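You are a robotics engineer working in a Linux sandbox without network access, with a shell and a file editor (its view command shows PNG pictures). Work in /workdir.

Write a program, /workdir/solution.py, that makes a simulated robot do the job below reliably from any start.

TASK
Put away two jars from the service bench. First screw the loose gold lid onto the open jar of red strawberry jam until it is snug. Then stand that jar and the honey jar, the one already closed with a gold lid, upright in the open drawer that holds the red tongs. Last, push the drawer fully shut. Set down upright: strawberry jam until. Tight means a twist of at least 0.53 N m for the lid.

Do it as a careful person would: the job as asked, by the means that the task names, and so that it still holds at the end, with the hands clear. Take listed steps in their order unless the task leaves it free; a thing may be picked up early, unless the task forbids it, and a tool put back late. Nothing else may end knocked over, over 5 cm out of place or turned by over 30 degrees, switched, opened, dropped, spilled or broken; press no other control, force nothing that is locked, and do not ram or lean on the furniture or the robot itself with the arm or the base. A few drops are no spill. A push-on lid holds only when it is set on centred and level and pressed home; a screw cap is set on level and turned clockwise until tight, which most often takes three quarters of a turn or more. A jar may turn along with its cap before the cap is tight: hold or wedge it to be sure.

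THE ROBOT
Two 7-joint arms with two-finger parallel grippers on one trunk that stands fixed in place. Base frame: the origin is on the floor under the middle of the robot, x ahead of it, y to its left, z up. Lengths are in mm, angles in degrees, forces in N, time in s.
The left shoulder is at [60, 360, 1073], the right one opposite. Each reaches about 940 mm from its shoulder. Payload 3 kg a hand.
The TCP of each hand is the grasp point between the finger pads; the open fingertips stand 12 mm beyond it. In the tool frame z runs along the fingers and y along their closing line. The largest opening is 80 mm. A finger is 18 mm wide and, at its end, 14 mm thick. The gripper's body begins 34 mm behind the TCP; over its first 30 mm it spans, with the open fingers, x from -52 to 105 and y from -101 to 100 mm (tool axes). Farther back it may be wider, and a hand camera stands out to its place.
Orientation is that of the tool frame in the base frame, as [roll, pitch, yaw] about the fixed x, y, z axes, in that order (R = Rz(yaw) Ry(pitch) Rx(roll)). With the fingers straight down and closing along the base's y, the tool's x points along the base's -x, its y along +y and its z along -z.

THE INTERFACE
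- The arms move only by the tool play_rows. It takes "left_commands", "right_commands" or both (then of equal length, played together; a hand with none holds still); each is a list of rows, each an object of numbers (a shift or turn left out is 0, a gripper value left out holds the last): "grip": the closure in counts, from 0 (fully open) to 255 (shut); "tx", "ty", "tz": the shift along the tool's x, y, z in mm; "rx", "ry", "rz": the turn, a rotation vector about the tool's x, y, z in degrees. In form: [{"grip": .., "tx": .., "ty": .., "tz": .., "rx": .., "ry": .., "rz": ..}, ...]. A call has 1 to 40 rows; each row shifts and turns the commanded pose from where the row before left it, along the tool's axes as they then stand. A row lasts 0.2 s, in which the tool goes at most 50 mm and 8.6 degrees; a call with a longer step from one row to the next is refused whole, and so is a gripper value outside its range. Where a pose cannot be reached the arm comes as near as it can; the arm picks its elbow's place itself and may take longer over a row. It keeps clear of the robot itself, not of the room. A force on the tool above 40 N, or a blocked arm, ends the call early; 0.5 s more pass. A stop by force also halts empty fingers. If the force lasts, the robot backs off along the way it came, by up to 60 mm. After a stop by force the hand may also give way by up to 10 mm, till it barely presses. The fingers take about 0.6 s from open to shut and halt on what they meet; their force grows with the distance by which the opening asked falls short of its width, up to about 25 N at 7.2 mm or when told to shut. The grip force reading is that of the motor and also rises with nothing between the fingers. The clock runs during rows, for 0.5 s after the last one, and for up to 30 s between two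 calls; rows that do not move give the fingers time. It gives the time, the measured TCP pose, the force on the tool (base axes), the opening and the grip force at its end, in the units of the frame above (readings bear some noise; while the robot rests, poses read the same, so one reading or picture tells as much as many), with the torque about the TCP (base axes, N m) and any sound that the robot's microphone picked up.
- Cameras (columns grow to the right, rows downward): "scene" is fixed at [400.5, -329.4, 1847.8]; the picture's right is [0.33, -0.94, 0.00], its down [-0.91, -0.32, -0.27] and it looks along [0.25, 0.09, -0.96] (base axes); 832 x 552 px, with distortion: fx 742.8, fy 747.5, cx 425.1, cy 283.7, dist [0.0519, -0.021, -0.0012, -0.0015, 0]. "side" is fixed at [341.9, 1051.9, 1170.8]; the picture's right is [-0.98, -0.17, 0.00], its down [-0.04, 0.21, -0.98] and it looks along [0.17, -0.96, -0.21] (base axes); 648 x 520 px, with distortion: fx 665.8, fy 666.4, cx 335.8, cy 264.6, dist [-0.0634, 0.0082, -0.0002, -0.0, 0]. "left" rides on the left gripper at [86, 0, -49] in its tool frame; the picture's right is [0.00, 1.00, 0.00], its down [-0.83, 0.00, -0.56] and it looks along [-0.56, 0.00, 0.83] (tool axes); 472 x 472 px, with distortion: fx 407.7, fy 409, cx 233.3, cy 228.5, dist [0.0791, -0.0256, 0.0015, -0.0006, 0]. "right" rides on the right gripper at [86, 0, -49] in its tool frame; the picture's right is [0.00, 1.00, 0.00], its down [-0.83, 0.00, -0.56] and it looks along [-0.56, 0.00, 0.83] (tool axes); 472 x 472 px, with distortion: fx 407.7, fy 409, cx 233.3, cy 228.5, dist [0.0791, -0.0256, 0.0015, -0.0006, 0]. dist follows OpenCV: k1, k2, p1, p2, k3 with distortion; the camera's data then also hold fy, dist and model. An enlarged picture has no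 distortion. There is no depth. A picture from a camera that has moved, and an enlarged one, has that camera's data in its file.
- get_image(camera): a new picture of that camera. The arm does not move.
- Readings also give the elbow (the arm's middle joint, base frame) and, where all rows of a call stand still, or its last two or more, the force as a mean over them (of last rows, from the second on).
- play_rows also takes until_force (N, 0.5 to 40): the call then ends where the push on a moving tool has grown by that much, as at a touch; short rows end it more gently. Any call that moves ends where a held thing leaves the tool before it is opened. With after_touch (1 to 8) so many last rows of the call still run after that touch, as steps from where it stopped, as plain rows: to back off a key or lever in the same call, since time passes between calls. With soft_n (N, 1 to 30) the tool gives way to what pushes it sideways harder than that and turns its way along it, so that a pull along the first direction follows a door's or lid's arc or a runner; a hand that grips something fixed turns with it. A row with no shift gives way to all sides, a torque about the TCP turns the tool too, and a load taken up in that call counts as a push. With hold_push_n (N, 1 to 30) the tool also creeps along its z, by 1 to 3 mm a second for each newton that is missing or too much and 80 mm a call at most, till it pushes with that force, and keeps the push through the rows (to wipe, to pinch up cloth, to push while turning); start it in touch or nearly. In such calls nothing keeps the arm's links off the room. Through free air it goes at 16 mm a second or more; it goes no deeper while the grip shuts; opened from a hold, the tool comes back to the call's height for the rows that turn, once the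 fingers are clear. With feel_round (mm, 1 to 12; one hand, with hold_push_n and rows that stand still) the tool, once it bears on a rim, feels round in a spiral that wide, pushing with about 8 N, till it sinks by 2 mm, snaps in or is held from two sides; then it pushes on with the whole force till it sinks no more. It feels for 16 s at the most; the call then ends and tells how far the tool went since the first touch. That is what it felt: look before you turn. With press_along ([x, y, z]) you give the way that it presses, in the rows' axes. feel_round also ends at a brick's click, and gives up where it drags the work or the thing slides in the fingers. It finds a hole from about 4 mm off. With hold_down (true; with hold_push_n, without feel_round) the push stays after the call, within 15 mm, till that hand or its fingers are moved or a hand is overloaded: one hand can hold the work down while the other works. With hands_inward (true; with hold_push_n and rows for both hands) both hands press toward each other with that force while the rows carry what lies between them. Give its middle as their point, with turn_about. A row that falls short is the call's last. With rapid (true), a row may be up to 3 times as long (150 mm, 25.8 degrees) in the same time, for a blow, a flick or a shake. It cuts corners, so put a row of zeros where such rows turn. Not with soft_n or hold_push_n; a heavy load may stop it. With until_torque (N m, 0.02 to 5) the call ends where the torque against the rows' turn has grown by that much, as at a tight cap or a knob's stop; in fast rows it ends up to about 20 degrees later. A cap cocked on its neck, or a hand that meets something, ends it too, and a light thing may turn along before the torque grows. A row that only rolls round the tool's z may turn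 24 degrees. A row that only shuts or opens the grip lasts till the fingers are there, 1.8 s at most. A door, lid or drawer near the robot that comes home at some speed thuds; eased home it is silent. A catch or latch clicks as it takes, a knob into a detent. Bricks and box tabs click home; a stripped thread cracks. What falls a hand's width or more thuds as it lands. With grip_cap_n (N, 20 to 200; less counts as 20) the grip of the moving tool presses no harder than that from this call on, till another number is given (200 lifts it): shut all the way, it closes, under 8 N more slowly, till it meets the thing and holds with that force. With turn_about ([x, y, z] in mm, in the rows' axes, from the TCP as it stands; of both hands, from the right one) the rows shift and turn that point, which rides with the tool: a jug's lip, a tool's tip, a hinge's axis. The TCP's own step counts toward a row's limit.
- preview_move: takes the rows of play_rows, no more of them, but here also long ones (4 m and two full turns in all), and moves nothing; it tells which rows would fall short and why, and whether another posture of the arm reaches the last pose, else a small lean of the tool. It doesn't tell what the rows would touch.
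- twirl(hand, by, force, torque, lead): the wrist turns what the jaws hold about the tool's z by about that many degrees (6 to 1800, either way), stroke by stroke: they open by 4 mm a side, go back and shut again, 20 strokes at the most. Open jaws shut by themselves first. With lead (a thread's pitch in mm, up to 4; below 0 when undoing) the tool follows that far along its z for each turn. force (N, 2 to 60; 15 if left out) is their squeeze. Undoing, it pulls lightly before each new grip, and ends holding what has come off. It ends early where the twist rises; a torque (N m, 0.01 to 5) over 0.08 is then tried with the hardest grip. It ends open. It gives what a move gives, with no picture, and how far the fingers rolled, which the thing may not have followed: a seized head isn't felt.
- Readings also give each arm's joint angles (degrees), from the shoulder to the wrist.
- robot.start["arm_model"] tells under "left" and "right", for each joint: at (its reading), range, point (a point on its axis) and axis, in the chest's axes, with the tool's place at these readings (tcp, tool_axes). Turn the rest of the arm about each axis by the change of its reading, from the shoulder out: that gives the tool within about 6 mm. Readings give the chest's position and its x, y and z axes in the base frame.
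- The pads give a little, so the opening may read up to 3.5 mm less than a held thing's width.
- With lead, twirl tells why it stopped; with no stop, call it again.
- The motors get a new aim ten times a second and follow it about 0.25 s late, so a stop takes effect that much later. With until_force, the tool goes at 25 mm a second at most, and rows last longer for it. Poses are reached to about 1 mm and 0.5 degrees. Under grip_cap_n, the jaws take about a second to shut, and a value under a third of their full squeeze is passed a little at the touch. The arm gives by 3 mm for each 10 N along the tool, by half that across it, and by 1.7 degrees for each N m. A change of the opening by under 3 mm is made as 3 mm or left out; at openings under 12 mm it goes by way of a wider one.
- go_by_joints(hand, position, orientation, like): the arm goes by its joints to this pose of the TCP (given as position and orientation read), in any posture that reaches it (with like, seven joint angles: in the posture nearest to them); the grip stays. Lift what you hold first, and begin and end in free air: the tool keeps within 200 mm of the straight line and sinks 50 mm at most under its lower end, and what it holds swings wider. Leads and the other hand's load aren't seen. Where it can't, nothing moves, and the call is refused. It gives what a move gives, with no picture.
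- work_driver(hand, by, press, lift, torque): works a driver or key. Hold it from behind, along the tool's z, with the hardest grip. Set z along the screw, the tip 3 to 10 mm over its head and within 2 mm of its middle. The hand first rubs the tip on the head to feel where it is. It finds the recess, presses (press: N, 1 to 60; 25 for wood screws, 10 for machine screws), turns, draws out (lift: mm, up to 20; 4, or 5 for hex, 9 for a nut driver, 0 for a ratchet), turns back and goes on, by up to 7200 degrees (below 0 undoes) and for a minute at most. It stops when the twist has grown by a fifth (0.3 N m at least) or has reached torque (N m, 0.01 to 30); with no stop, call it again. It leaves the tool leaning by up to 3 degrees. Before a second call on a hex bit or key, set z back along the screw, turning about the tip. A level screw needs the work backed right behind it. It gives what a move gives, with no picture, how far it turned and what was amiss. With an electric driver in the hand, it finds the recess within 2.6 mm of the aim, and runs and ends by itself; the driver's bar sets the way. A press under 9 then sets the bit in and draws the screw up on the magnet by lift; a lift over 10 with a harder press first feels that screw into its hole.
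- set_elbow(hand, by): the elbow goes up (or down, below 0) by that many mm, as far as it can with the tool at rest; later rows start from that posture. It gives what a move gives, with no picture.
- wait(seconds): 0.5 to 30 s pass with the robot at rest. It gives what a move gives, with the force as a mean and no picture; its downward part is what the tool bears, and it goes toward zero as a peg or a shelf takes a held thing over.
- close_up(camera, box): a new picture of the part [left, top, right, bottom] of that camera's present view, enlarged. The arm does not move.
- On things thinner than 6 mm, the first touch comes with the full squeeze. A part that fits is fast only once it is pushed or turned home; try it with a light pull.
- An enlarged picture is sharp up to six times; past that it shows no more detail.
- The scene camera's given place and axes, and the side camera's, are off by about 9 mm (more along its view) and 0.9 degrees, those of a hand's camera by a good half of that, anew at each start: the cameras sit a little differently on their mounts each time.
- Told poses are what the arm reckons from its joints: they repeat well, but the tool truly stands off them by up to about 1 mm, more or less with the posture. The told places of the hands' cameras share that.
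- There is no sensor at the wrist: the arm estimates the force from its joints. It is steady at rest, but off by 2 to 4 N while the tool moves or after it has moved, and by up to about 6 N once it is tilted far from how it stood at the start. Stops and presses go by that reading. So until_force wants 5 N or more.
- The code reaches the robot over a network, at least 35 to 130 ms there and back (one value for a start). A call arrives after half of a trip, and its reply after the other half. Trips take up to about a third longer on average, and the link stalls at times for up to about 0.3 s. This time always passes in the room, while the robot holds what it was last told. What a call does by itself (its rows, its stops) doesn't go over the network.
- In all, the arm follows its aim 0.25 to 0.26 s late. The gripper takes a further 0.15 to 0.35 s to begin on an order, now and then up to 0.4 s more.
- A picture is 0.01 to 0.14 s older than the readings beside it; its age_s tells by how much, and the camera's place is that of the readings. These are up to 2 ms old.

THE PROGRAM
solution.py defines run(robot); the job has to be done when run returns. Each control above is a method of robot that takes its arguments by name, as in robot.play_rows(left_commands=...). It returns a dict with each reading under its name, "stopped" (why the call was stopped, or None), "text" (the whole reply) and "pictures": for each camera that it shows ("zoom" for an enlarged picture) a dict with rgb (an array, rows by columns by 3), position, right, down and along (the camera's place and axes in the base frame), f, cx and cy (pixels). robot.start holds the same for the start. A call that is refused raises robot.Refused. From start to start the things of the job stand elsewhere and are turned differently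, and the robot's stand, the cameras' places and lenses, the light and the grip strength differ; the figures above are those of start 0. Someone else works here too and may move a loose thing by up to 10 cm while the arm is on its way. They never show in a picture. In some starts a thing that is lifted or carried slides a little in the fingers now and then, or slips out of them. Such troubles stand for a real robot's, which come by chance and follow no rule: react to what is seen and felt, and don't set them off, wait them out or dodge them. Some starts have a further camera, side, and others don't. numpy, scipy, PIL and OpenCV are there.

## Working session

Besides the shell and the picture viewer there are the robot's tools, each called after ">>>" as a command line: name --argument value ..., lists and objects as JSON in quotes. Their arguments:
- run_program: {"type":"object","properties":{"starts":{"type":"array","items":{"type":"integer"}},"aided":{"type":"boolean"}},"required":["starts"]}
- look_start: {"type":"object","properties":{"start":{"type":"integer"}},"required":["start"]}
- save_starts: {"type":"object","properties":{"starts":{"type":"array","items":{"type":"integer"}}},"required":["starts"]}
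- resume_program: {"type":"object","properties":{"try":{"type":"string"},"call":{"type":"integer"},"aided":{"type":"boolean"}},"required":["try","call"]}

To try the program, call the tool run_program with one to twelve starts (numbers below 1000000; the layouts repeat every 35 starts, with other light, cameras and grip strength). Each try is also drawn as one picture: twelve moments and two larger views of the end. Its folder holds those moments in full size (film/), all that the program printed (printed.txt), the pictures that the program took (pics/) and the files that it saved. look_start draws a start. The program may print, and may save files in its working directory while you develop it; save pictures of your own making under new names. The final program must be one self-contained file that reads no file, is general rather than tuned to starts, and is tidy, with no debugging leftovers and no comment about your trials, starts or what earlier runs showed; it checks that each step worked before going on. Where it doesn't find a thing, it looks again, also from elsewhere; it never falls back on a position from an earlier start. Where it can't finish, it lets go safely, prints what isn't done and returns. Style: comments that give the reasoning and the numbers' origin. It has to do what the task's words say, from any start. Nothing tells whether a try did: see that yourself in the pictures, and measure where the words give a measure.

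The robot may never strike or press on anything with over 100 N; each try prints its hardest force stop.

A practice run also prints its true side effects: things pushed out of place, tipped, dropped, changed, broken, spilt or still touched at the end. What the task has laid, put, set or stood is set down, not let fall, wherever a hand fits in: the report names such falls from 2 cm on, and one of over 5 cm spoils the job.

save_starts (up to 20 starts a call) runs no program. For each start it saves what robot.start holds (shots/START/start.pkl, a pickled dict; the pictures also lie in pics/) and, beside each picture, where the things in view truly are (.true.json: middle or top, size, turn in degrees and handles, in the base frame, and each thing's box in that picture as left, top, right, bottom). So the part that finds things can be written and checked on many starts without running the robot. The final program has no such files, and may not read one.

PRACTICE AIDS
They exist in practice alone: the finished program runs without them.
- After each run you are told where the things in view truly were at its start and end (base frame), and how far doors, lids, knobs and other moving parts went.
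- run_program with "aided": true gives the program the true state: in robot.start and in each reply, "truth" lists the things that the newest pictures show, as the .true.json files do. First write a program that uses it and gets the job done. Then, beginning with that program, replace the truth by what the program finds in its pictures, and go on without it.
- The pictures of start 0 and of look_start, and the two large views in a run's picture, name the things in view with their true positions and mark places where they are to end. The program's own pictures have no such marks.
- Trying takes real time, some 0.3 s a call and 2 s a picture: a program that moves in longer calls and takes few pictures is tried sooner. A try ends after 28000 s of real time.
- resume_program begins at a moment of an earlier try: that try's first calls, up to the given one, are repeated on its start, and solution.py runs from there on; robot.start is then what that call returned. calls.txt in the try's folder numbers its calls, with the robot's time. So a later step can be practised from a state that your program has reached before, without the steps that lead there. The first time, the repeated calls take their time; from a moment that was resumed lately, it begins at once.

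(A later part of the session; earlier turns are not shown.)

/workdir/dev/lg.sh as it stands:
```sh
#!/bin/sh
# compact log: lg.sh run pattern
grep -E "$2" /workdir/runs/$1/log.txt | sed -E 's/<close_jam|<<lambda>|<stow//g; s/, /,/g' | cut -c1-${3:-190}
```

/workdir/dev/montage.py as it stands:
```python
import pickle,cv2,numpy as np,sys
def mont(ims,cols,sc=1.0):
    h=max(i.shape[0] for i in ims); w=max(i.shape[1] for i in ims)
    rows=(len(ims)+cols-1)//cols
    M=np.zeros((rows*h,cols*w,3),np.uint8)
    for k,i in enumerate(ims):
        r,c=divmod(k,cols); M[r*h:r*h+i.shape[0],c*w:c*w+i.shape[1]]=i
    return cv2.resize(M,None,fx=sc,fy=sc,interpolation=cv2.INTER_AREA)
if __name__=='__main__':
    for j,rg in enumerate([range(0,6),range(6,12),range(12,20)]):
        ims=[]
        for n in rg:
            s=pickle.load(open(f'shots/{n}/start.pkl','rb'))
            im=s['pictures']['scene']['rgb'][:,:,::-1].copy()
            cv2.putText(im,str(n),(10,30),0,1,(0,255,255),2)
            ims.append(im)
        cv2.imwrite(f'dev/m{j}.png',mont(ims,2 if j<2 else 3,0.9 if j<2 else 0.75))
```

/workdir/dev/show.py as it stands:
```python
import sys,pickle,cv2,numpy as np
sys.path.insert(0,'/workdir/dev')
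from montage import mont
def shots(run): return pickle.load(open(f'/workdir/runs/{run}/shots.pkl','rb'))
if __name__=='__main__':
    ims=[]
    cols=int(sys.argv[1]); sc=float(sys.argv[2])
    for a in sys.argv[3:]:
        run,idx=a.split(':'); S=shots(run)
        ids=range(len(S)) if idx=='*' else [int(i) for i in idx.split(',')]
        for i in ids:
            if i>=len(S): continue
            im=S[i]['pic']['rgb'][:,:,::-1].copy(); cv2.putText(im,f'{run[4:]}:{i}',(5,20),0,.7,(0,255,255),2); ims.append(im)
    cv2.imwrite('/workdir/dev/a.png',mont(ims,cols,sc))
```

>>> run_program --starts '[0,7,9,13,2,25,10,14,16,30,4,22]' --aided true

```text
start 0: the program ran to its end; ended at 227 s after 91 calls; force stops 0; side effects: none; picture: runs/010_start0/film.png
truly, at the start (base frame, mm): strawberry jam jar middle [802.0, -372.0, 951.0], turned 33.0 degrees; honey jar middle [710.0, -122.0, 948.0], turned -142.0 degrees; second left service bench drawer middle [679.0, -223.0, 626.0], slid to 240.0 (shut 0.0, open 655.0); lid middle [710.0, -122.0, 992.0], turned -142.0 degrees; toast rack middle [915.0, -67.0, 960.0], turned -90.0 degrees
truly, at the end (base frame, mm): strawberry jam jar middle [711.0, -280.0, 661.0], turned 96.0 degrees; honey jar middle [712.0, -157.0, 658.0], turned -162.0 degrees; second left service bench drawer middle [919.0, -223.0, 626.0], slid to -0.0 (shut 0.0, open 655.0)
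truly, parts that move: second left service bench drawer slides from 0 (shut) to 655 (open) mm: 240 at the start, -0 to 240 on the way, -0 at the end; top left service bench drawer slides from 0 (shut) to 655 (open) mm: 0 at the start, 0 to 0 on the way, 0 at the end; toaster browning dial turns from 0 (shut) to 250 (open) degrees: 100 at the start, 100 to 100 on the way, 100 at the end; toaster cancel button slides from 0 (shut) to 2 (open) mm: -0 at the start, -0 to -0 on the way, -0 at the end; sandwich press switch turns from -7 (shut) to 7 (open) degrees: -7 at the start, -7 to -7 on the way, -7 at the end; sandwich press lid turns from 0 (shut) to 100 (open) degrees: -0 at the start, -0 to -0 on the way, -0 at the end; toaster lever slides from 0 (shut) to 76 (open) mm: -0 at the start, -0 to -0 on the way, -0 at the end; third left service bench drawer slides from 0 (shut) to 655 (open) mm: 0 at the start, 0 to 0 on the way, 0 at the end
twist 0.85 4
stowed 3.4 0.69
stowed 1.0 0.72
short -4.3 True

start 7: the program ran to its end; ended at 355 s after 184 calls; force stops 0; side effects: none; picture: runs/010_start7/film.png
truly, at the start (base frame, mm): strawberry jam jar middle [735.0, -204.0, 951.0], turned 174.0 degrees; second left service bench drawer inside top [651.0, 77.0, 610.0], turned -90.0 degrees; honey jar middle [541.0, 31.0, 948.0], turned -152.0 degrees; second left service bench drawer middle [579.0, 77.0, 626.0], slid to 240.0 (shut 0.0, open 655.0); toast rack middle [758.0, 170.0, 960.0], turned -90.0 degrees; lid middle [541.0, 31.0, 992.0], turned -152.0 degrees; lid middle [523.0, -60.0, 907.0], turned -90.0 degrees; toaster cancel button middle [925.0, 200.0, 938.0], slid to -0.0 (shut 0.0, open 2.0); toaster browning dial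 middle [922.0, 140.0, 938.0], turned to 100.0 degrees (shut 0.0, open 250.0)
truly, at the end (base frame, mm): strawberry jam jar middle [377.0, 21.0, 661.0], turned -136.0 degrees; second left service bench drawer inside top [651.0, 77.0, 610.0], turned -90.0 degrees; honey jar middle [375.0, 217.0, 658.0], turned -127.0 degrees; second left service bench drawer middle [579.0, 77.0, 626.0], slid to 240.0 (shut 0.0, open 655.0); lid middle [377.0, 21.0, 710.0], turned -126.0 degrees; lid middle [375.0, 217.0, 702.0], turned -127.0 degrees; tongs middle [466.0, 71.0, 625.0], turned -90.0 degrees
truly, parts that move: second left service bench drawer slides from 0 (shut) to 655 (open) mm: 240 at the start, 240 to 240 on the way, 240 at the end; toaster cancel button slides from 0 (shut) to 2 (open) mm: -0 at the start, -0 to -0 on the way, -0 at the end; toaster browning dial turns from 0 (shut) to 250 (open) degrees: 100 at the start, 100 to 100 on the way, 100 at the end; top left service bench drawer slides from 0 (shut) to 655 (open) mm: 0 at the start, 0 to 0 on the way, 0 at the end; toaster lever slides from 0 (shut) to 76 (open) mm: -0 at the start, -0 to -0 on the way, -0 at the end; sandwich press switch turns from -7 (shut) to 7 (open) degrees: -7 at the start, -7 to -7 on the way, -7 at the end; sandwich press lid turns from 0 (shut) to 100 (open) degrees: -0 at the start, -0 to -0 on the way, -0 at the end
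Trying again: the lid stands awkwardly.
twist 0.84 7
stowed 0.6 0.69
stowed 5.0 0.73
Trying again: the right arm cannot reach [213. 142. 645.].
Trying again: the right arm cannot reach [213.  82. 645.].
Trying again: the right arm cannot reach [213.  22. 645.].
Trying again: the left arm cannot reach [213.  22. 645.].
Trying again: the left arm cannot reach [213.  82. 645.].
Trying again: the left arm cannot reach [ 203.   82. 1200.].
Trying again: the left arm cannot reach [ 203.   82. 1200.].
Trying again: the left arm cannot reach [ 204.   83. 1200.].
Trying again: the left arm cannot reach [ 205.   82. 1200.].
Trying again: the left arm cannot reach [ 205.   81. 1200.].
Trying again: the left arm cannot reach [ 206.   81. 1200.].
Could not draw back: the left arm cannot reach [ 206.   80. 1200.].
Not done: push the drawer shut.

start 9: the program ran to its end; ended at 253 s after 107 calls; force stops 0; side effects: none; picture: runs/010_start9/film.png
truly, at the start (base frame, mm): strawberry jam jar middle [669.0, -233.0, 951.0], turned -177.0 degrees; honey jar middle [849.0, 100.0, 948.0], turned -3.0 degrees; second left service bench drawer middle [679.0, 277.0, 626.0], slid to 240.0 (shut 0.0, open 655.0); lid middle [680.0, -3.0, 907.0], turned -90.0 degrees; lid middle [849.0, 100.0, 992.0], turned -3.0 degrees; slice of bread middle [947.0, -260.0, 929.0]
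truly, at the end (base frame, mm): strawberry jam jar middle [711.0, 214.0, 661.0], turned -125.0 degrees; honey jar middle [715.0, 353.0, 658.0], turned 16.0 degrees; second left service bench drawer middle [919.0, 277.0, 626.0], slid to -0.0 (shut 0.0, open 655.0)
truly, parts that move: second left service bench drawer slides from 0 (shut) to 655 (open) mm: 240 at the start, -0 to 240 on the way, -0 at the end; sandwich press switch turns from -7 (shut) to 7 (open) degrees: -7 at the start, -7 to -7 on the way, -7 at the end; sandwich press lid turns from 0 (shut) to 100 (open) degrees: -0 at the start, -0 to -0 on the way, -0 at the end; top left service bench drawer slides from 0 (shut) to 655 (open) mm: 0 at the start, 0 to 0 on the way, 0 at the end; left service bench cupboard door turns from 0 (shut) to 94 (open) degrees: 0 at the start, 0 to 0 on the way, 0 at the end; toaster browning dial turns from 0 (shut) to 250 (open) degrees: 100 at the start, 100 to 100 on the way, 100 at the end; toaster lever slides from 0 (shut) to 76 (open) mm: -0 at the start, -0 to -0 on the way, -0 at the end; toaster cancel button slides from 0 (shut) to 2 (open) mm: -0 at the start, -0 to -0 on the way, -0 at the end
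twist 0.94 5
stowed 3.5 0.76
stowed 1.7 0.77
short -2.7 True

start 13: the program ran to its end; ended at 716 s after 369 calls; force stops 0; side effects: none; picture: runs/010_start13/film.png
truly, at the start (base frame, mm): strawberry jam jar middle [818.0, 102.0, 951.0], turned 40.0 degrees; honey jar middle [746.0, 285.0, 948.0], turned 21.0 degrees; second left service bench drawer middle [629.0, 127.0, 626.0], slid to 240.0 (shut 0.0, open 655.0); lid middle [746.0, 285.0, 992.0], turned 21.0 degrees; lid middle [630.0, 94.0, 907.0], turned -90.0 degrees; toast rack middle [865.0, 324.0, 960.0], turned -90.0 degrees
truly, at the end (base frame, mm): strawberry jam jar middle [666.0, -78.0, 951.0], turned 24.0 degrees; honey jar middle [746.0, 285.0, 948.0], turned 21.0 degrees; second left service bench drawer middle [629.0, 127.0, 626.0], slid to 240.0 (shut 0.0, open 655.0)
truly, parts that move: second left service bench drawer slides from 0 (shut) to 655 (open) mm: 240 at the start, 240 to 240 on the way, 240 at the end; toaster browning dial turns from 0 (shut) to 250 (open) degrees: 100 at the start, 100 to 100 on the way, 100 at the end; toaster cancel button slides from 0 (shut) to 2 (open) mm: -0 at the start, -0 to -0 on the way, -0 at the end; toaster lever slides from 0 (shut) to 76 (open) mm: -0 at the start, -0 to -0 on the way, -0 at the end; sandwich press lid turns from 0 (shut) to 100 (open) degrees: -0 at the start, -0 to -0 on the way, -0 at the end; top left service bench drawer slides from 0 (shut) to 655 (open) mm: 0 at the start, 0 to 0 on the way, 0 at the end; sandwich press switch turns from -7 (shut) to 7 (open) degrees: -7 at the start, -7 to -7 on the way, -7 at the end
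Trying again: the lid slipped out of the left hand.
Trying again: the jam jar is no longer where it was.
Trying again: the jam jar is no longer where it was.
Trying again: the jam jar is no longer where it was.
Trying again: the lid slipped out of the left hand.
Trying again: the jam jar is no longer where it was.
Trying again: the jam jar is no longer where it was.
Trying again: the jam jar is no longer where it was.
Trying again: the jam jar is no longer where it was.
Trying again: the jam jar is no longer where it was.
Trying again: the jam jar is no longer where it was.
Trying again: the lid slipped out of the left hand.
Not done: screw the lid tight; stand the jam jar in the drawer; stand the honey jar in the drawer; push the drawer shut.

start 2: the program ran to its end; ended at 281 s after 157 calls; force stops 0; side effects: none; picture: runs/010_start2/film.png
truly, at the start (base frame, mm): strawberry jam jar middle [728.0, -232.0, 951.0], turned -11.0 degrees; second left service bench drawer inside top [701.0, 227.0, 610.0], turned -90.0 degrees; honey jar middle [827.0, 4.0, 948.0], turned 11.0 degrees; second left service bench drawer middle [629.0, 227.0, 626.0], slid to 240.0 (shut 0.0, open 655.0); lid middle [630.0, -33.0, 907.0], turned -90.0 degrees; lid middle [827.0, 4.0, 992.0], turned 11.0 degrees; slice of bread middle [897.0, -310.0, 929.0]
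truly, at the end (base frame, mm): strawberry jam jar middle [424.0, 171.0, 661.0], turned 63.0 degrees; second left service bench drawer inside top [701.0, 227.0, 610.0], turned -90.0 degrees; honey jar middle [424.0, 361.0, 658.0], turned 45.0 degrees; second left service bench drawer middle [629.0, 227.0, 626.0], slid to 240.0 (shut 0.0, open 655.0); lid middle [424.0, 171.0, 710.0], turned -103.0 degrees; lid middle [424.0, 361.0, 702.0], turned 45.0 degrees
truly, parts that move: second left service bench drawer slides from 0 (shut) to 655 (open) mm: 240 at the start, 240 to 240 on the way, 240 at the end; sandwich press switch turns from -7 (shut) to 7 (open) degrees: -7 at the start, -7 to -7 on the way, -7 at the end; sandwich press lid turns from 0 (shut) to 100 (open) degrees: -0 at the start, -0 to -0 on the way, -0 at the end; top left service bench drawer slides from 0 (shut) to 655 (open) mm: 0 at the start, 0 to 0 on the way, 0 at the end; toaster browning dial turns from 0 (shut) to 250 (open) degrees: 100 at the start, 100 to 100 on the way, 100 at the end; toaster lever slides from 0 (shut) to 76 (open) mm: -0 at the start, -0 to -0 on the way, -0 at the end
twist 0.82 13
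stowed 4.0 0.69
stowed 0.6 0.67
Trying again: the right arm cannot reach [264. 170. 645.].
Trying again: the right arm cannot reach [263. 230. 645.].
Trying again: the right arm cannot reach [ 253.  230. 1200.].
Trying again: the right arm cannot reach [ 253.  229. 1200.].
Trying again: the right arm cannot reach [ 253.  229. 1200.].
Trying again: the right arm cannot reach [ 253.  229. 1200.].
Trying again: the right arm cannot reach [ 253.  229. 1200.].
Trying again: the right arm cannot reach [ 253.  229. 1200.].
Trying again: the right arm cannot reach [ 253.  229. 1200.].
Trying again: the right arm cannot reach [ 253.  229. 1200.].
Trying again: the right arm cannot reach [ 253.  229. 1200.].
Trying again: the right arm cannot reach [ 253.  229. 1200.].
Could not draw back: the right arm cannot reach [ 253.  229. 1200.].
Not done: push the drawer shut.

start 25: the program ran to its end; ended at 313 s after 146 calls; force stops 1, the hardest at 40 N; side effects: none; picture: runs/010_start25/film.png
truly, at the start (base frame, mm): strawberry jam jar middle [985.0, -280.0, 951.0], turned 16.0 degrees; honey jar middle [800.0, 11.0, 948.0], turned 77.0 degrees; second left service bench drawer middle [779.0, -23.0, 626.0], slid to 240.0 (shut 0.0, open 655.0); lid middle [800.0, 11.0, 992.0], turned 77.0 degrees; lid middle [780.0, -98.0, 907.0], turned -90.0 degrees
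truly, at the end (base frame, mm): strawberry jam jar middle [811.0, -81.0, 661.0], turned 85.0 degrees; honey jar middle [810.0, 116.0, 658.0], turned 106.0 degrees; second left service bench drawer middle [1019.0, -23.0, 626.0], slid to -0.0 (shut 0.0, open 655.0)
truly, parts that move: second left service bench drawer slides from 0 (shut) to 655 (open) mm: 240 at the start, -0 to 240 on the way, -0 at the end; sandwich press switch turns from -7 (shut) to 7 (open) degrees: -7 at the start, -7 to -7 on the way, -7 at the end; sandwich press lid turns from 0 (shut) to 100 (open) degrees: -0 at the start, -0 to -0 on the way, -0 at the end; top left service bench drawer slides from 0 (shut) to 655 (open) mm: 0 at the start, 0 to 0 on the way, 0 at the end; toaster browning dial turns from 0 (shut) to 250 (open) degrees: 100 at the start, 100 to 100 on the way, 100 at the end; toaster cancel button slides from 0 (shut) to 2 (open) mm: -0 at the start, -0 to -0 on the way, -0 at the end; toaster lever slides from 0 (shut) to 76 (open) mm: -0 at the start, -0 to -0 on the way, -0 at the end; third left service bench drawer slides from 0 (shut) to 655 (open) mm: 0 at the start, 0 to 0 on the way, 0 at the end
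Trying again: the jam jar stands awkwardly.
twist 0.96 10
stowed 4.5 0.71
stowed 1.9 0.68
short -4.8 True

start 10: the program ran to its end; ended at 227 s after 98 calls; force stops 0; side effects: none; picture: runs/010_start10/film.png
truly, at the start (base frame, mm): strawberry jam jar middle [632.0, -292.0, 951.0], turned -113.0 degrees; second left service bench drawer inside top [751.0, 177.0, 610.0], turned -90.0 degrees; honey jar middle [678.0, 220.0, 948.0], turned 10.0 degrees; second left service bench drawer middle [679.0, 177.0, 626.0], slid to 240.0 (shut 0.0, open 655.0); lid middle [678.0, 220.0, 992.0], turned 10.0 degrees; lid middle [680.0, -78.0, 907.0], turned -90.0 degrees
truly, at the end (base frame, mm): strawberry jam jar middle [714.0, 117.0, 661.0], turned -35.0 degrees; honey jar middle [717.0, 317.0, 658.0], turned 23.0 degrees; second left service bench drawer middle [919.0, 177.0, 626.0], slid to -0.0 (shut 0.0, open 655.0)
truly, parts that move: second left service bench drawer slides from 0 (shut) to 655 (open) mm: 240 at the start, -0 to 240 on the way, -0 at the end; sandwich press switch turns from -7 (shut) to 7 (open) degrees: -7 at the start, -7 to -7 on the way, -7 at the end; sandwich press lid turns from 0 (shut) to 100 (open) degrees: -0 at the start, -0 to -0 on the way, -0 at the end; top left service bench drawer slides from 0 (shut) to 655 (open) mm: 0 at the start, 0 to 0 on the way, 0 at the end; toaster browning dial turns from 0 (shut) to 250 (open) degrees: 100 at the start, 100 to 100 on the way, 100 at the end; toaster cancel button slides from 0 (shut) to 2 (open) mm: -0 at the start, -0 to -0 on the way, -0 at the end; third left service bench drawer slides from 0 (shut) to 655 (open) mm: 0 at the start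, 0 to 0 on the way, 0 at the end; left service bench cupboard door turns from 0 (shut) to 94 (open) degrees: 0 at the start, 0 to 0 on the way, 0 at the end
twist 0.86 11
stowed 4.8 0.73
stowed 1.5 0.74
short -1.2 True

start 14: the program ran to its end; ended at 240 s after 108 calls; force stops 0; side effects: none; picture: runs/010_start14/film.png
truly, at the start (base frame, mm): strawberry jam jar middle [907.0, -345.0, 951.0], turned -62.0 degrees; honey jar middle [791.0, 324.0, 948.0], turned 62.0 degrees; second left service bench drawer middle [779.0, 177.0, 626.0], slid to 240.0 (shut 0.0, open 655.0); lid middle [791.0, 324.0, 992.0], turned 62.0 degrees; lid middle [780.0, -100.0, 907.0], turned -90.0 degrees
truly, at the end (base frame, mm): strawberry jam jar middle [815.0, 120.0, 661.0], turned 9.0 degrees; honey jar middle [817.0, 322.0, 658.0], turned 64.0 degrees; second left service bench drawer middle [1019.0, 177.0, 626.0], slid to -0.0 (shut 0.0, open 655.0)
truly, parts that move: second left service bench drawer slides from 0 (shut) to 655 (open) mm: 240 at the start, -0 to 240 on the way, -0 at the end; sandwich press switch turns from -7 (shut) to 7 (open) degrees: -7 at the start, -7 to -7 on the way, -7 at the end; sandwich press lid turns from 0 (shut) to 100 (open) degrees: -0 at the start, -0 to -0 on the way, -0 at the end; top left service bench drawer slides from 0 (shut) to 655 (open) mm: 0 at the start, 0 to 0 on the way, 0 at the end; left service bench cupboard door turns from 0 (shut) to 94 (open) degrees: 0 at the start, 0 to 0 on the way, 0 at the end; toaster browning dial turns from 0 (shut) to 250 (open) degrees: 100 at the start, 100 to 100 on the way, 100 at the end; toaster lever slides from 0 (shut) to 76 (open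) mm: -0 at the start, -0 to -0 on the way, -0 at the end; third left service bench drawer slides from 0 (shut) to 655 (open) mm: 0 at the start, 0 to 0 on the way, 0 at the end
twist 0.94 6
stowed 2.0 0.66
stowed 1.0 0.62
short 0.4 True

start 16: the program ran to its end; ended at 386 s after 248 calls; force stops 0; side effects: none; picture: runs/010_start16/film.png
truly, at the start (base frame, mm): strawberry jam jar middle [709.0, -167.0, 951.0], turned 139.0 degrees; second left service bench drawer inside top [751.0, -23.0, 610.0], turned -90.0 degrees; honey jar middle [628.0, 123.0, 948.0], turned 103.0 degrees; second left service bench drawer middle [679.0, -23.0, 626.0], slid to 240.0 (shut 0.0, open 655.0); lid middle [628.0, 123.0, 992.0], turned 103.0 degrees; lid middle [680.0, -264.0, 907.0], turned -90.0 degrees; toast rack middle [915.0, -34.0, 960.0], turned -90.0 degrees
truly, at the end (base frame, mm): strawberry jam jar middle [709.0, -167.0, 951.0], turned 139.0 degrees; second left service bench drawer inside top [751.0, -23.0, 610.0], turned -90.0 degrees; honey jar middle [628.0, 123.0, 948.0], turned 103.0 degrees; second left service bench drawer middle [679.0, -23.0, 626.0], slid to 240.0 (shut 0.0, open 655.0)
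truly, parts that move: second left service bench drawer slides from 0 (shut) to 655 (open) mm: 240 at the start, 240 to 240 on the way, 240 at the end; sandwich press switch turns from -7 (shut) to 7 (open) degrees: -7 at the start, -7 to -7 on the way, -7 at the end; sandwich press lid turns from 0 (shut) to 100 (open) degrees: -0 at the start, -0 to -0 on the way, -0 at the end; top left service bench drawer slides from 0 (shut) to 655 (open) mm: 0 at the start, 0 to 0 on the way, 0 at the end
Trying again: the lid is no longer where it was.
Trying again: the lid is no longer where it was.
Trying again: the lid is no longer where it was.
Trying again: the lid is no longer where it was.
Trying again: the lid is no longer where it was.
Trying again: the lid is no longer where it was.
Trying again: the lid is no longer where it was.
Trying again: the lid is no longer where it was.
Trying again: the lid is no longer where it was.
Trying again: the lid is no longer where it was.
Trying again: the lid is no longer where it was.
Trying again: the lid is no longer where it was.
Not done: screw the lid tight; stand the jam jar in the drawer; stand the honey jar in the drawer; push the drawer shut.

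start 30: the program ran to its end; ended at 353 s after 175 calls; force stops 0; side effects: none; picture: runs/010_start30/film.png
truly, at the start (base frame, mm): strawberry jam jar middle [816.0, 10.0, 951.0], turned 72.0 degrees; honey jar middle [519.0, 526.0, 948.0], turned 40.0 degrees; second left service bench drawer middle [567.0, 322.0, 626.0], slid to 240.0 (shut 0.0, open 655.0); lid middle [519.0, 526.0, 992.0], turned 40.0 degrees; toast rack middle [643.0, 581.0, 960.0], turned -45.0 degrees; lid middle [639.0, 252.0, 907.0], turned -45.0 degrees; toaster cancel button middle [725.0, 654.0, 938.0], slid to -0.0 (shut 0.0, open 2.0); toaster browning dial middle [765.0, 609.0, 938.0], turned to 100.0 degrees (shut 0.0, open 250.0)
truly, at the end (base frame, mm): strawberry jam jar middle [493.0, 445.0, 661.0], turned -44.0 degrees; honey jar middle [577.0, 362.0, 658.0], turned 82.0 degrees; second left service bench drawer middle [737.0, 492.0, 626.0], slid to -0.0 (shut 0.0, open 655.0)
truly, parts that move: second left service bench drawer slides from 0 (shut) to 655 (open) mm: 240 at the start, -0 to 240 on the way, -0 at the end; toaster cancel button slides from 0 (shut) to 2 (open) mm: -0 at the start, -0 to -0 on the way, -0 at the end; toaster browning dial turns from 0 (shut) to 250 (open) degrees: 100 at the start, 100 to 100 on the way, 100 at the end; sandwich press switch turns from -7 (shut) to 7 (open) degrees: -7 at the start, -7 to -7 on the way, -7 at the end; top left service bench drawer slides from 0 (shut) to 655 (open) mm: 0 at the start, 0 to 0 on the way, 0 at the end; toaster lever slides from 0 (shut) to 76 (open) mm: -0 at the start, -0 to -0 on the way, -0 at the end; third left service bench drawer slides from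 0 (shut) to 655 (open) mm: 0 at the start, 0 to 0 on the way, 0 at the end
Trying again: the lid slipped out of the left hand.
Trying again: the honey jar was not seen.
twist 0.84 8
stowed 1.2 0.72
Trying again: the honey jar slipped out of the left hand.
stowed 0.5 0.69
short -1.1 True

start 4: the program ran to its end; ended at 266 s after 121 calls; force stops 0; side effects: none; picture: runs/010_start4/film.png
truly, at the start (base frame, mm): strawberry jam jar middle [755.0, -687.0, 951.0], turned -149.0 degrees; honey jar middle [977.0, -492.0, 948.0], turned -81.0 degrees; second left service bench drawer middle [747.0, -567.0, 626.0], slid to 240.0 (shut 0.0, open 655.0); lid middle [695.0, -620.0, 907.0], turned -135.0 degrees
truly, at the end (base frame, mm): strawberry jam jar middle [729.0, -637.0, 661.0], turned -94.0 degrees; honey jar middle [814.0, -551.0, 658.0], turned -119.0 degrees; second left service bench drawer middle [916.0, -737.0, 626.0], slid to -0.0 (shut 0.0, open 655.0)
truly, parts that move: second left service bench drawer slides from 0 (shut) to 655 (open) mm: 240 at the start, -0 to 240 on the way, -0 at the end; toaster browning dial turns from 0 (shut) to 250 (open) degrees: 100 at the start, 100 to 100 on the way, 100 at the end; toaster cancel button slides from 0 (shut) to 2 (open) mm: -0 at the start, -0 to -0 on the way, -0 at the end; sandwich press lid turns from 0 (shut) to 100 (open) degrees: -0 at the start, -0 to -0 on the way, -0 at the end; top left service bench drawer slides from 0 (shut) to 655 (open) mm: 0 at the start, 0 to 0 on the way, 0 at the end; sandwich press switch turns from -7 (shut) to 7 (open) degrees: -7 at the start, -7 to -7 on the way, -7 at the end; toaster lever slides from 0 (shut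) to 76 (open) mm: -0 at the start, -0 to -0 on the way, -0 at the end; third left service bench drawer slides from 0 (shut) to 655 (open) mm: 0 at the start, 0 to 0 on the way, 0 at the end
twist 0.87 7
stowed 2.2 0.71
stowed 2.8 0.71
short -1.5 True

start 22: the program ran to its end; ended at 270 s after 125 calls; force stops 0; side effects: none; picture: runs/010_start22/film.png
truly, at the start (base frame, mm): strawberry jam jar middle [935.0, -559.0, 951.0], turned 108.0 degrees; honey jar middle [911.0, -310.0, 948.0], turned -73.0 degrees; second left service bench drawer middle [829.0, -173.0, 626.0], slid to 240.0 (shut 0.0, open 655.0)
truly, at the end (base frame, mm): strawberry jam jar middle [869.0, -233.0, 661.0], turned -162.0 degrees; honey jar middle [871.0, -110.0, 658.0], turned -77.0 degrees; second left service bench drawer middle [1069.0, -173.0, 626.0], slid to -0.0 (shut 0.0, open 655.0)
truly, parts that move: second left service bench drawer slides from 0 (shut) to 655 (open) mm: 240 at the start, -0 to 240 on the way, -0 at the end; sandwich press switch turns from -7 (shut) to 7 (open) degrees: -7 at the start, -7 to -7 on the way, -7 at the end; sandwich press lid turns from 0 (shut) to 100 (open) degrees: -0 at the start, -0 to -0 on the way, -0 at the end; top left service bench drawer slides from 0 (shut) to 655 (open) mm: 0 at the start, 0 to 0 on the way, 0 at the end; toaster browning dial turns from 0 (shut) to 250 (open) degrees: 100 at the start, 100 to 100 on the way, 100 at the end; toaster cancel button slides from 0 (shut) to 2 (open) mm: -0 at the start, -0 to -0 on the way, -0 at the end; third left service bench drawer slides from 0 (shut) to 655 (open) mm: 0 at the start, 0 to 0 on the way, 0 at the end
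twist 0.82 9
stowed 3.5 0.67
stowed 2.3 0.67
short -1.7 True
```

```bash
cd /workdir; ls runs | tail -13; echo == 13; dev/lg.sh 010_start13 'PIC.*sight|>>|STOP|lid\[|str\[' 400 | sed -E 's/ q \[[-0-9,]*\]//; s/<make_handy//; s/<set_lid_on//' | cut -c1-230 | head -50; echo == 30;  dev/lg.sh 010_start30 '>>|left the' 400 | sed -E 's/ q \[[-0-9,]*\]//' | cut -c1-300; echo == 25; grep -B3 -A2 "STOP.*40" runs/010_start25/log.txt | cut -c1-330; echo == 16;  dev/lg.sh 010_start16 'PIC.*sight' | head -4
```

```text
009_start9
010_start0
010_start10
010_start13
010_start14
010_start16
010_start2
010_start22
010_start25
010_start30
010_start4
010_start7
010_start9
== 13
     3.1 r swing<travel<park<clear_hands [300.0,-499.6,1299.9] [-179.8,-0.1,-179.9] F [0.6,-0.9,-0.3] Tz 0.08 op 80.0 0.0  str[818,102,951]y40t0 hon[746,285,948]y21t0 lid[630,94,907]y-90t0
  PIC 7 left sight<inspect<fetch 
    45.5 l close<fetch [817.6,102.4,1006.2] [179.9,-20.0,-19.1] F [-0.4,-0.6,1.3] Tz 0.14 op 54.9 35.8  str[818,102,952]y40t0
    47.1 l move<put_down [818.5,102.5,1030.9] [179.9,-19.8,-19.1] F [-1.6,-0.3,-6.4] Tz -0.17 op 54.9 35.5  str[818,102,976]y40t0
    49.9 l move<put_down [666.1,-79.6,1030.4] [179.9,-19.8,-35.6] F [0.2,1.5,-4.2] Tz -0.05 op 54.9 35.8  str[666,-80,975]y24t0
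    50.7 l move<lower<put_down [666.5,-77.2,1020.0] [179.9,-20.0,-36.1] F [0.0,-0.9,-3.7] Tz 0.06 op 54.9 35.9  str[666,-78,965]y23t0
    54.7 l feel<lower<put_down [665.7,-78.5,1006.6] [-179.7,-20.0,-35.7] F [0.8,-0.1,-0.9] Tz 0.07 op 54.9 35.8 STOP  the force on the tool changed by as much as was asked; the commanded pose now lies on the row's line,as far  str
    55.8 l open<lower<put_down [665.7,-78.6,1006.8] [-179.7,-20.0,-35.7] F [0.5,0.2,1.7] Tz 0.06 op 80.0 0.0  str[666,-78,951]y24t0
  PIC 8 left sight<inspect<pinpoint<fetch 
  PIC 9 left sight<inspect<pinpoint<fetch 
    81.2 l move [631.7,94.7,978.5] [-179.9,-0.2,154.6] F [0.9,-0.1,0.1] Tz -0.1 op 0.0 0.1 STOP  the held thing left the tool; the commanded pose is now the measured one lid[634,110,907]y-92t0
>> Trying again: the lid slipped out of the left hand.
  PIC 16 left sight<inspect<pinpoint<fetch 
  PIC 17 left sight<inspect<pinpoint<fetch 
   132.8 l move [634.0,110.1,1060.1] [179.9,-0.3,154.9] F [0.4,0.5,-1.2] Tz -0.17 op 60.2 36.0  lid[634,110,1051]y-92t0
   136.2 l move<inspect<pinpoint [666.8,-78.4,1079.6] [179.5,-0.1,69.3] F [0.4,0.9,1.7] Tz 0.08 op 60.2 35.2  lid[667,-78,1071]y-178t1
  PIC 18 left sight<inspect<pinpoint 
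>> Trying again: the jam jar is no longer where it was.
   137.1 l move<put_down<clear_hands [666.8,-78.4,1079.6] [-179.7,0.1,69.3] F [-0.3,-0.1,0.2] Tz -0.01 op 60.2 35.7  lid[667,-78,1071]y-178t0
   139.5 l move<put_down<clear_hands [634.0,110.4,1079.8] [-179.9,0.0,81.2] F [0.0,-0.1,-0.3] Tz 0.07 op 60.2 36.7  lid[634,111,1071]y-166t0
   142.1 l move<lower<put_down<clear_hands [634.4,110.0,929.3] [-179.9,0.0,81.2] F [-0.4,-0.4,1.4] Tz 0.13 op 60.2 35.9  lid[634,110,920]y-166t0
   146.0 l feel<lower<put_down<clear_hands [635.0,110.2,915.7] [179.9,-0.2,81.6] F [-0.5,-0.3,2.1] Tz 0.19 op 60.2 36.3 STOP  the force on the tool changed by as much as was asked; the commanded pose now lies on the row's line,as 
  PIC 25 left sight<inspect<pinpoint<fetch 
  PIC 26 left sight<inspect<pinpoint<fetch 
   191.6 l close<fetch [635.8,111.7,915.3] [179.6,-0.1,156.2] F [-0.3,0.0,0.8] Tz 0.19 op 60.2 35.9  lid[635,112,907]y-166t0
   194.6 l move [636.8,111.7,1060.0] [180.0,-0.2,156.7] F [0.3,0.8,-0.6] Tz -0.22 op 60.2 35.8  lid[636,112,1052]y-165t0
   197.8 l move<inspect<pinpoint [666.5,-78.1,1079.6] [179.9,0.0,69.1] F [-0.4,-0.6,1.2] Tz -0.1 op 60.2 36.5  lid[666,-78,1071]y107t0
  PIC 27 left sight<inspect<pinpoint lid[667,-78,1071]y107t0
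>> Trying again: the jam jar is no longer where it was.
   201.1 l move<put_down<clear_hands [634.8,110.7,1080.1] [-179.6,-0.1,81.4] F [-0.1,-1.0,-0.4] Tz 0.04 op 60.2 35.9  lid[635,111,1072]y119t1
   203.7 l move<lower<put_down<clear_hands [635.3,109.8,928.2] [-179.9,0.2,81.9] F [0.4,0.3,0.3] Tz 0.09 op 60.2 35.8  lid[635,110,920]y120t1
   207.4 l feel<lower<put_down<clear_hands [635.3,109.8,915.3] [179.6,-0.1,81.5] F [0.3,0.1,1.3] Tz 0.1 op 60.2 36.3 STOP  the force on the tool changed by as much as was asked; the commanded pose now lies on the row's line,as far
  PIC 34 left sight<inspect<pinpoint<fetch 
  PIC 35 left sight<inspect<pinpoint<fetch 
   258.6 l move [635.5,109.9,1060.3] [-180.0,-0.4,156.6] F [0.3,-0.1,-0.7] Tz -0.09 op 60.2 36.2  lid[635,110,1052]y119t1
   261.7 l move<inspect<pinpoint [665.8,-79.5,1079.6] [179.6,-0.2,69.2] F [0.6,0.5,-0.1] Tz 0.0 op 60.0 35.1  lid[666,-80,1071]y36t0
  PIC 36 left sight<inspect<pinpoint 
>> Trying again: the jam jar is no longer where it was.
   265.0 l move<put_down<clear_hands [635.0,110.5,1079.5] [-179.9,-0.1,81.7] F [0.1,-1.0,-0.1] Tz 0.0 op 60.0 35.1  lid[635,110,1071]y49t0
   267.9 l move<lower<put_down<clear_hands [635.5,109.2,929.5] [179.9,0.1,81.6] F [-0.1,-0.4,1.2] Tz 0.01 op 50.4 0.0 STOP  the held thing left the tool; the commanded pose is now the measured one lid[633,108,907]y54t0
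>> Trying again: the lid slipped out of the left hand.
  PIC 43 left sight<inspect<pinpoint<fetch 
  PIC 44 left sight<inspect<pinpoint<fetch 
   316.0 l close<fetch [633.3,106.8,915.7] [-179.8,-0.2,156.4] F [-0.6,0.0,1.8] Tz 0.19 op 59.3 35.9  lid[633,107,907]y54t0
   319.0 l move [633.3,107.5,1059.7] [179.9,0.0,156.5] F [1.8,1.7,-0.9] Tz -0.14 op 59.3 35.6  lid[633,107,1051]y54t0
   322.2 l move<inspect<pinpoint [665.9,-79.4,1080.4] [179.8,0.1,69.1] F [0.4,1.0,0.2] Tz -0.06 op 59.3 36.4  lid[666,-79,1072]y-33t0
  PIC 45 left sight<inspect<pinpoint 
>> Trying again: the jam jar is no longer where it was.
   326.2 l move<put_down<clear_hands [634.2,107.9,1081.5] [-179.8,-0.4,80.9] F [0.3,-0.3,0.8] Tz 0.0 op 59.3 34.9  lid[634,108,1073]y-21t0
   328.8 l move<lower<put_down<clear_hands [633.6,107.8,928.5] [179.9,-0.1,81.4] F [-1.3,0.3,1.1] Tz 0.21 op 59.3 35.8  lid[633,108,920]y-21t0
== 30
    91.2 l move<set_lid_on [640.5,253.4,1053.5] [179.9,0.0,169.1] F [0.3,0.7,1.3] Tz 0.09 op 10.3 0.1 STOP  the held thing left the tool; the commanded pose is now the measured one heard: thud lid[628,248,907]y-8t0
>> Trying again: the lid slipped out of the left hand.
>> Trying again: the honey jar was not seen.
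>> twist 0.84 8
>> stowed 1.2 0.72
   254.8 l move [486.6,431.7,1021.6] [180.0,-0.1,-153.3] F [-0.7,1.2,-0.1] Tz -0.12 op 25.4 0.0 STOP  the held thing left the tool; the commanded pose is now the measured one hon[495,476,950]y46t6
>> Trying again: the honey jar slipped out of the left hand.
>> stowed 0.5 0.69
>> short -1.1 True
== 25
   129.5 r move<set_lid_on<close_jam [812.8, -282.8, 1027.0] [179.8, -0.3, 20.9] F [0.2, -1.8, -2.7] Tz -0.02 op 59.7 40.1 q [3, 42, 4, 61, -3, 75, -193]  lid[815, -282, 1019]y16t1
   133.4 r feel<set_lid_on<close_jam [812.3, -283.2, 1017.3] [-179.7, -0.1, 20.9] F [0.3, -3.1, -2.6] Tz -0.01 op 59.7 39.9 q [3, 43, 4, 62, -2, 74, -193] STOP  the force on the tool changed by as much as was asked; the commanded pose now lies on the row's line, as far  lid[814, -282, 1010]y16t1
   140.7 r set_lid_on<close_jam [810.7, -279.9, 1010.1] [180.0, -0.7, 19.8] F [-0.8, -3.0, -1.7] Tz -0.11 op 59.7 39.5 q [3, 42, 4, 65, -3, 72, -192] STOP  it sank and bears again, or is held from two sides; the commanded pose is now the measured one str[812, -279, 952]y17t0 lid[812, -279, 1003]y16t0
   146.8 r spin<close_jam [812.3, -281.3, 1007.4] [179.2, 0.4, 115.7] F [0.3, -2.0, -1.8] Tz -0.1 op 59.7 39.8 q [25, 46, -31, 64, 22, 74, 60] STOP  the force on the tool passed its limit at 40 N (the readings are from after the stop); the commanded pose is  str[812, -280, 952]y-3t1 lid[812, -280, 1000]y112t1
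   148.7 r move<tighten<close_jam [812.6, -281.7, 1027.1] [179.9, -0.1, 116.7] F [1.1, -1.9, -9.6] Tz -0.21 op 59.7 39.6 q [23, 46, -30, 60, 22, 78, 60]  str[812, -280, 972]y-2t0 lid[812, -280, 1020]y113t0
   151.7 l swing<tighten<close_jam [540.7, 246.2, 1199.7] [-170.5, 89.8, 99.3] F [1.0, 0.3, -0.1] Tz -0.15 op 80.0 0.1 q [-5, -5, -6, 128, 82, 100, -124]  str[812, -280, 971]y-2t1 lid[812, -280, 1020]y113t1
== 16
  PIC 7 right sight<inspect<pinpoint<fetch<set_lid_on 
  PIC 14 right sight<inspect<pinpoint<fetch<set_lid_on 
  PIC 21 right sight<inspect<pinpoint<fetch<set_lid_on 
  PIC 28 right sight<inspect<pinpoint<fetch<set_lid_on 
```

```bash
cd /workdir && python3 dev/show.py 3 1.0 010_start13:18,27,7 010_start16:7,14,1
```

```text
(no output)
```

View /workdir/dev/a.png

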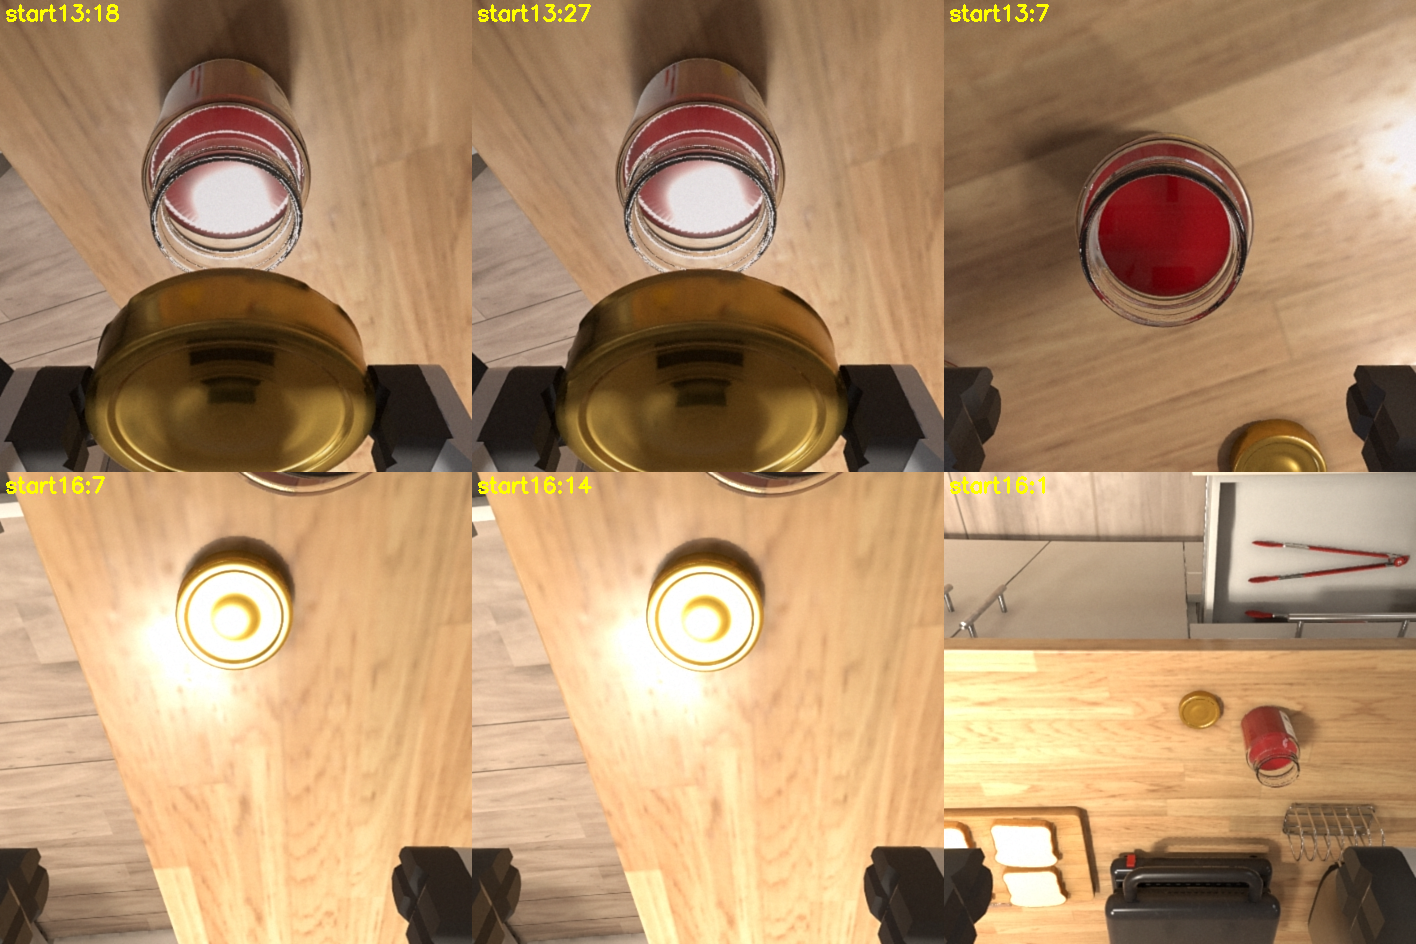

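```bash
cd /workdir && cat dev/vis.py dev/v3.py
```

```text
import sys,glob,os,pickle,time; sys.path.insert(0,'/workdir/dev')
exec(open('/workdir/src/a_head.py').read()); exec(open('/workdir/src/b_vision.py').read())
from show import shots
from montage import mont
np.set_printoptions(linewidth=200,precision=2,suppress=True)
def pose(s): h=s['cam']; return np.array(s['state'][h+'_position']),Rotation.from_euler('xyz',s['state'][h+'_orientation'],degrees=True).as_matrix()
RUNS=[os.path.basename(d) for d in sorted(glob.glob('/workdir/runs/006_*'))]
def errs(S):
    out={}
    for h in('left','right'):
        Q=[s for s in S if s['cam']==h][:3]
        if Q: out[h]=mounting_error([s['pic'] for s in Q],*pose(Q[-1]))
    return out
if __name__=='__main__':
    E=pickle.load(open('dev/camerr.pkl','rb')); O={}; D=[]
    for run in RUNS:
        t=time.time(); e=errs(shots(run)); O[run]={h:v[0] for h,v in e.items()}
        for h in e:
            ref=E.get((run,h)); d=None
            if ref and ref[2][0]<0.45: d=e[h][0]-ref[0][[0,1,2,5]]; D.append(d)
            print(run,h,e[h][0],round(e[h][1],2),'diff',d)
    print(np.mean(D,0),np.std(D,0),time.time()-t); pickle.dump(O,open('dev/ferr.pkl','wb'))
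from vis import *
res={k:[] for k in('lid','jam','honey')}; FP=[]; 
for run in RUNS:
    S=shots(run); FE={h:v[0] for h,v in errs(S).items()}; mem=S[-1]['mem']
    for i,s in enumerate(S):
        v=View(s['pic'],FE[s['cam']])
        for nm,sh in(('lid',LID),('jam',OPEN_JAM),('honey',HONEY)):
            T=at_height(mem[nm]['centre'],900); f=sightings(v,sh); good=[x for x in f if apart(x[0],T)<20]
            uv=v.project(circle(T+UP*(sh.top if nm!='jam' else 65),30,12)); full=(uv>8).all() and (uv<464).all() and not((uv[:,1]>335)&(abs(uv[:,0]-236)>130)).any()
            for x in f:
                if apart(x[0],T)>=20: FP.append((round(x[1],2),nm,run[9:],i,tuple(int(a) for a in x[0][:2]-T[:2])))
            if good:
                g=max(good,key=lambda x:x[1]); P,R=pose(s); fw=at_height(v.place-T,0); fw=at_height(-R[:,0] if i<7 else -R[:,0],0); fw/=np.linalg.norm(fw); d=g[0]-T
                res[nm].append((run[9:],i,full,g[1],d@fw,d@np.cross(UP,fw),np.linalg.norm(v.place-T),abs(R[2,2])))
            elif full: print('MISS',nm,run,i)
for k in res: print([x for x in sorted(FP)[::-1] if x[1]==k][:8])
for nm,l in res.items():
    for tag,sel in(('survey',[x for x in l if x[1]<7 and x[2]]),('close',[x for x in l if x[1]>=7 and x[2] and x[6]<290 and x[7]>.99]),('lean',[x for x in l if x[1]>=7 and x[2] and x[6]<330 and x[7]<.99])):
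        if not sel: continue
        A=np.array([x[3:6] for x in sel]); print(nm,tag,len(sel),'score min/med',A[:,0].min().round(2),np.median(A[:,0]).round(2),'bias',A[:,1:].mean(0),'sd',A[:,1:].std(0),'max',abs(A[:,1:]).max(0), 'worst',[(x[0],x[1],round(x[3],2)) for x in sorted(sel,key=lambda x:x[3])[:3]])
```

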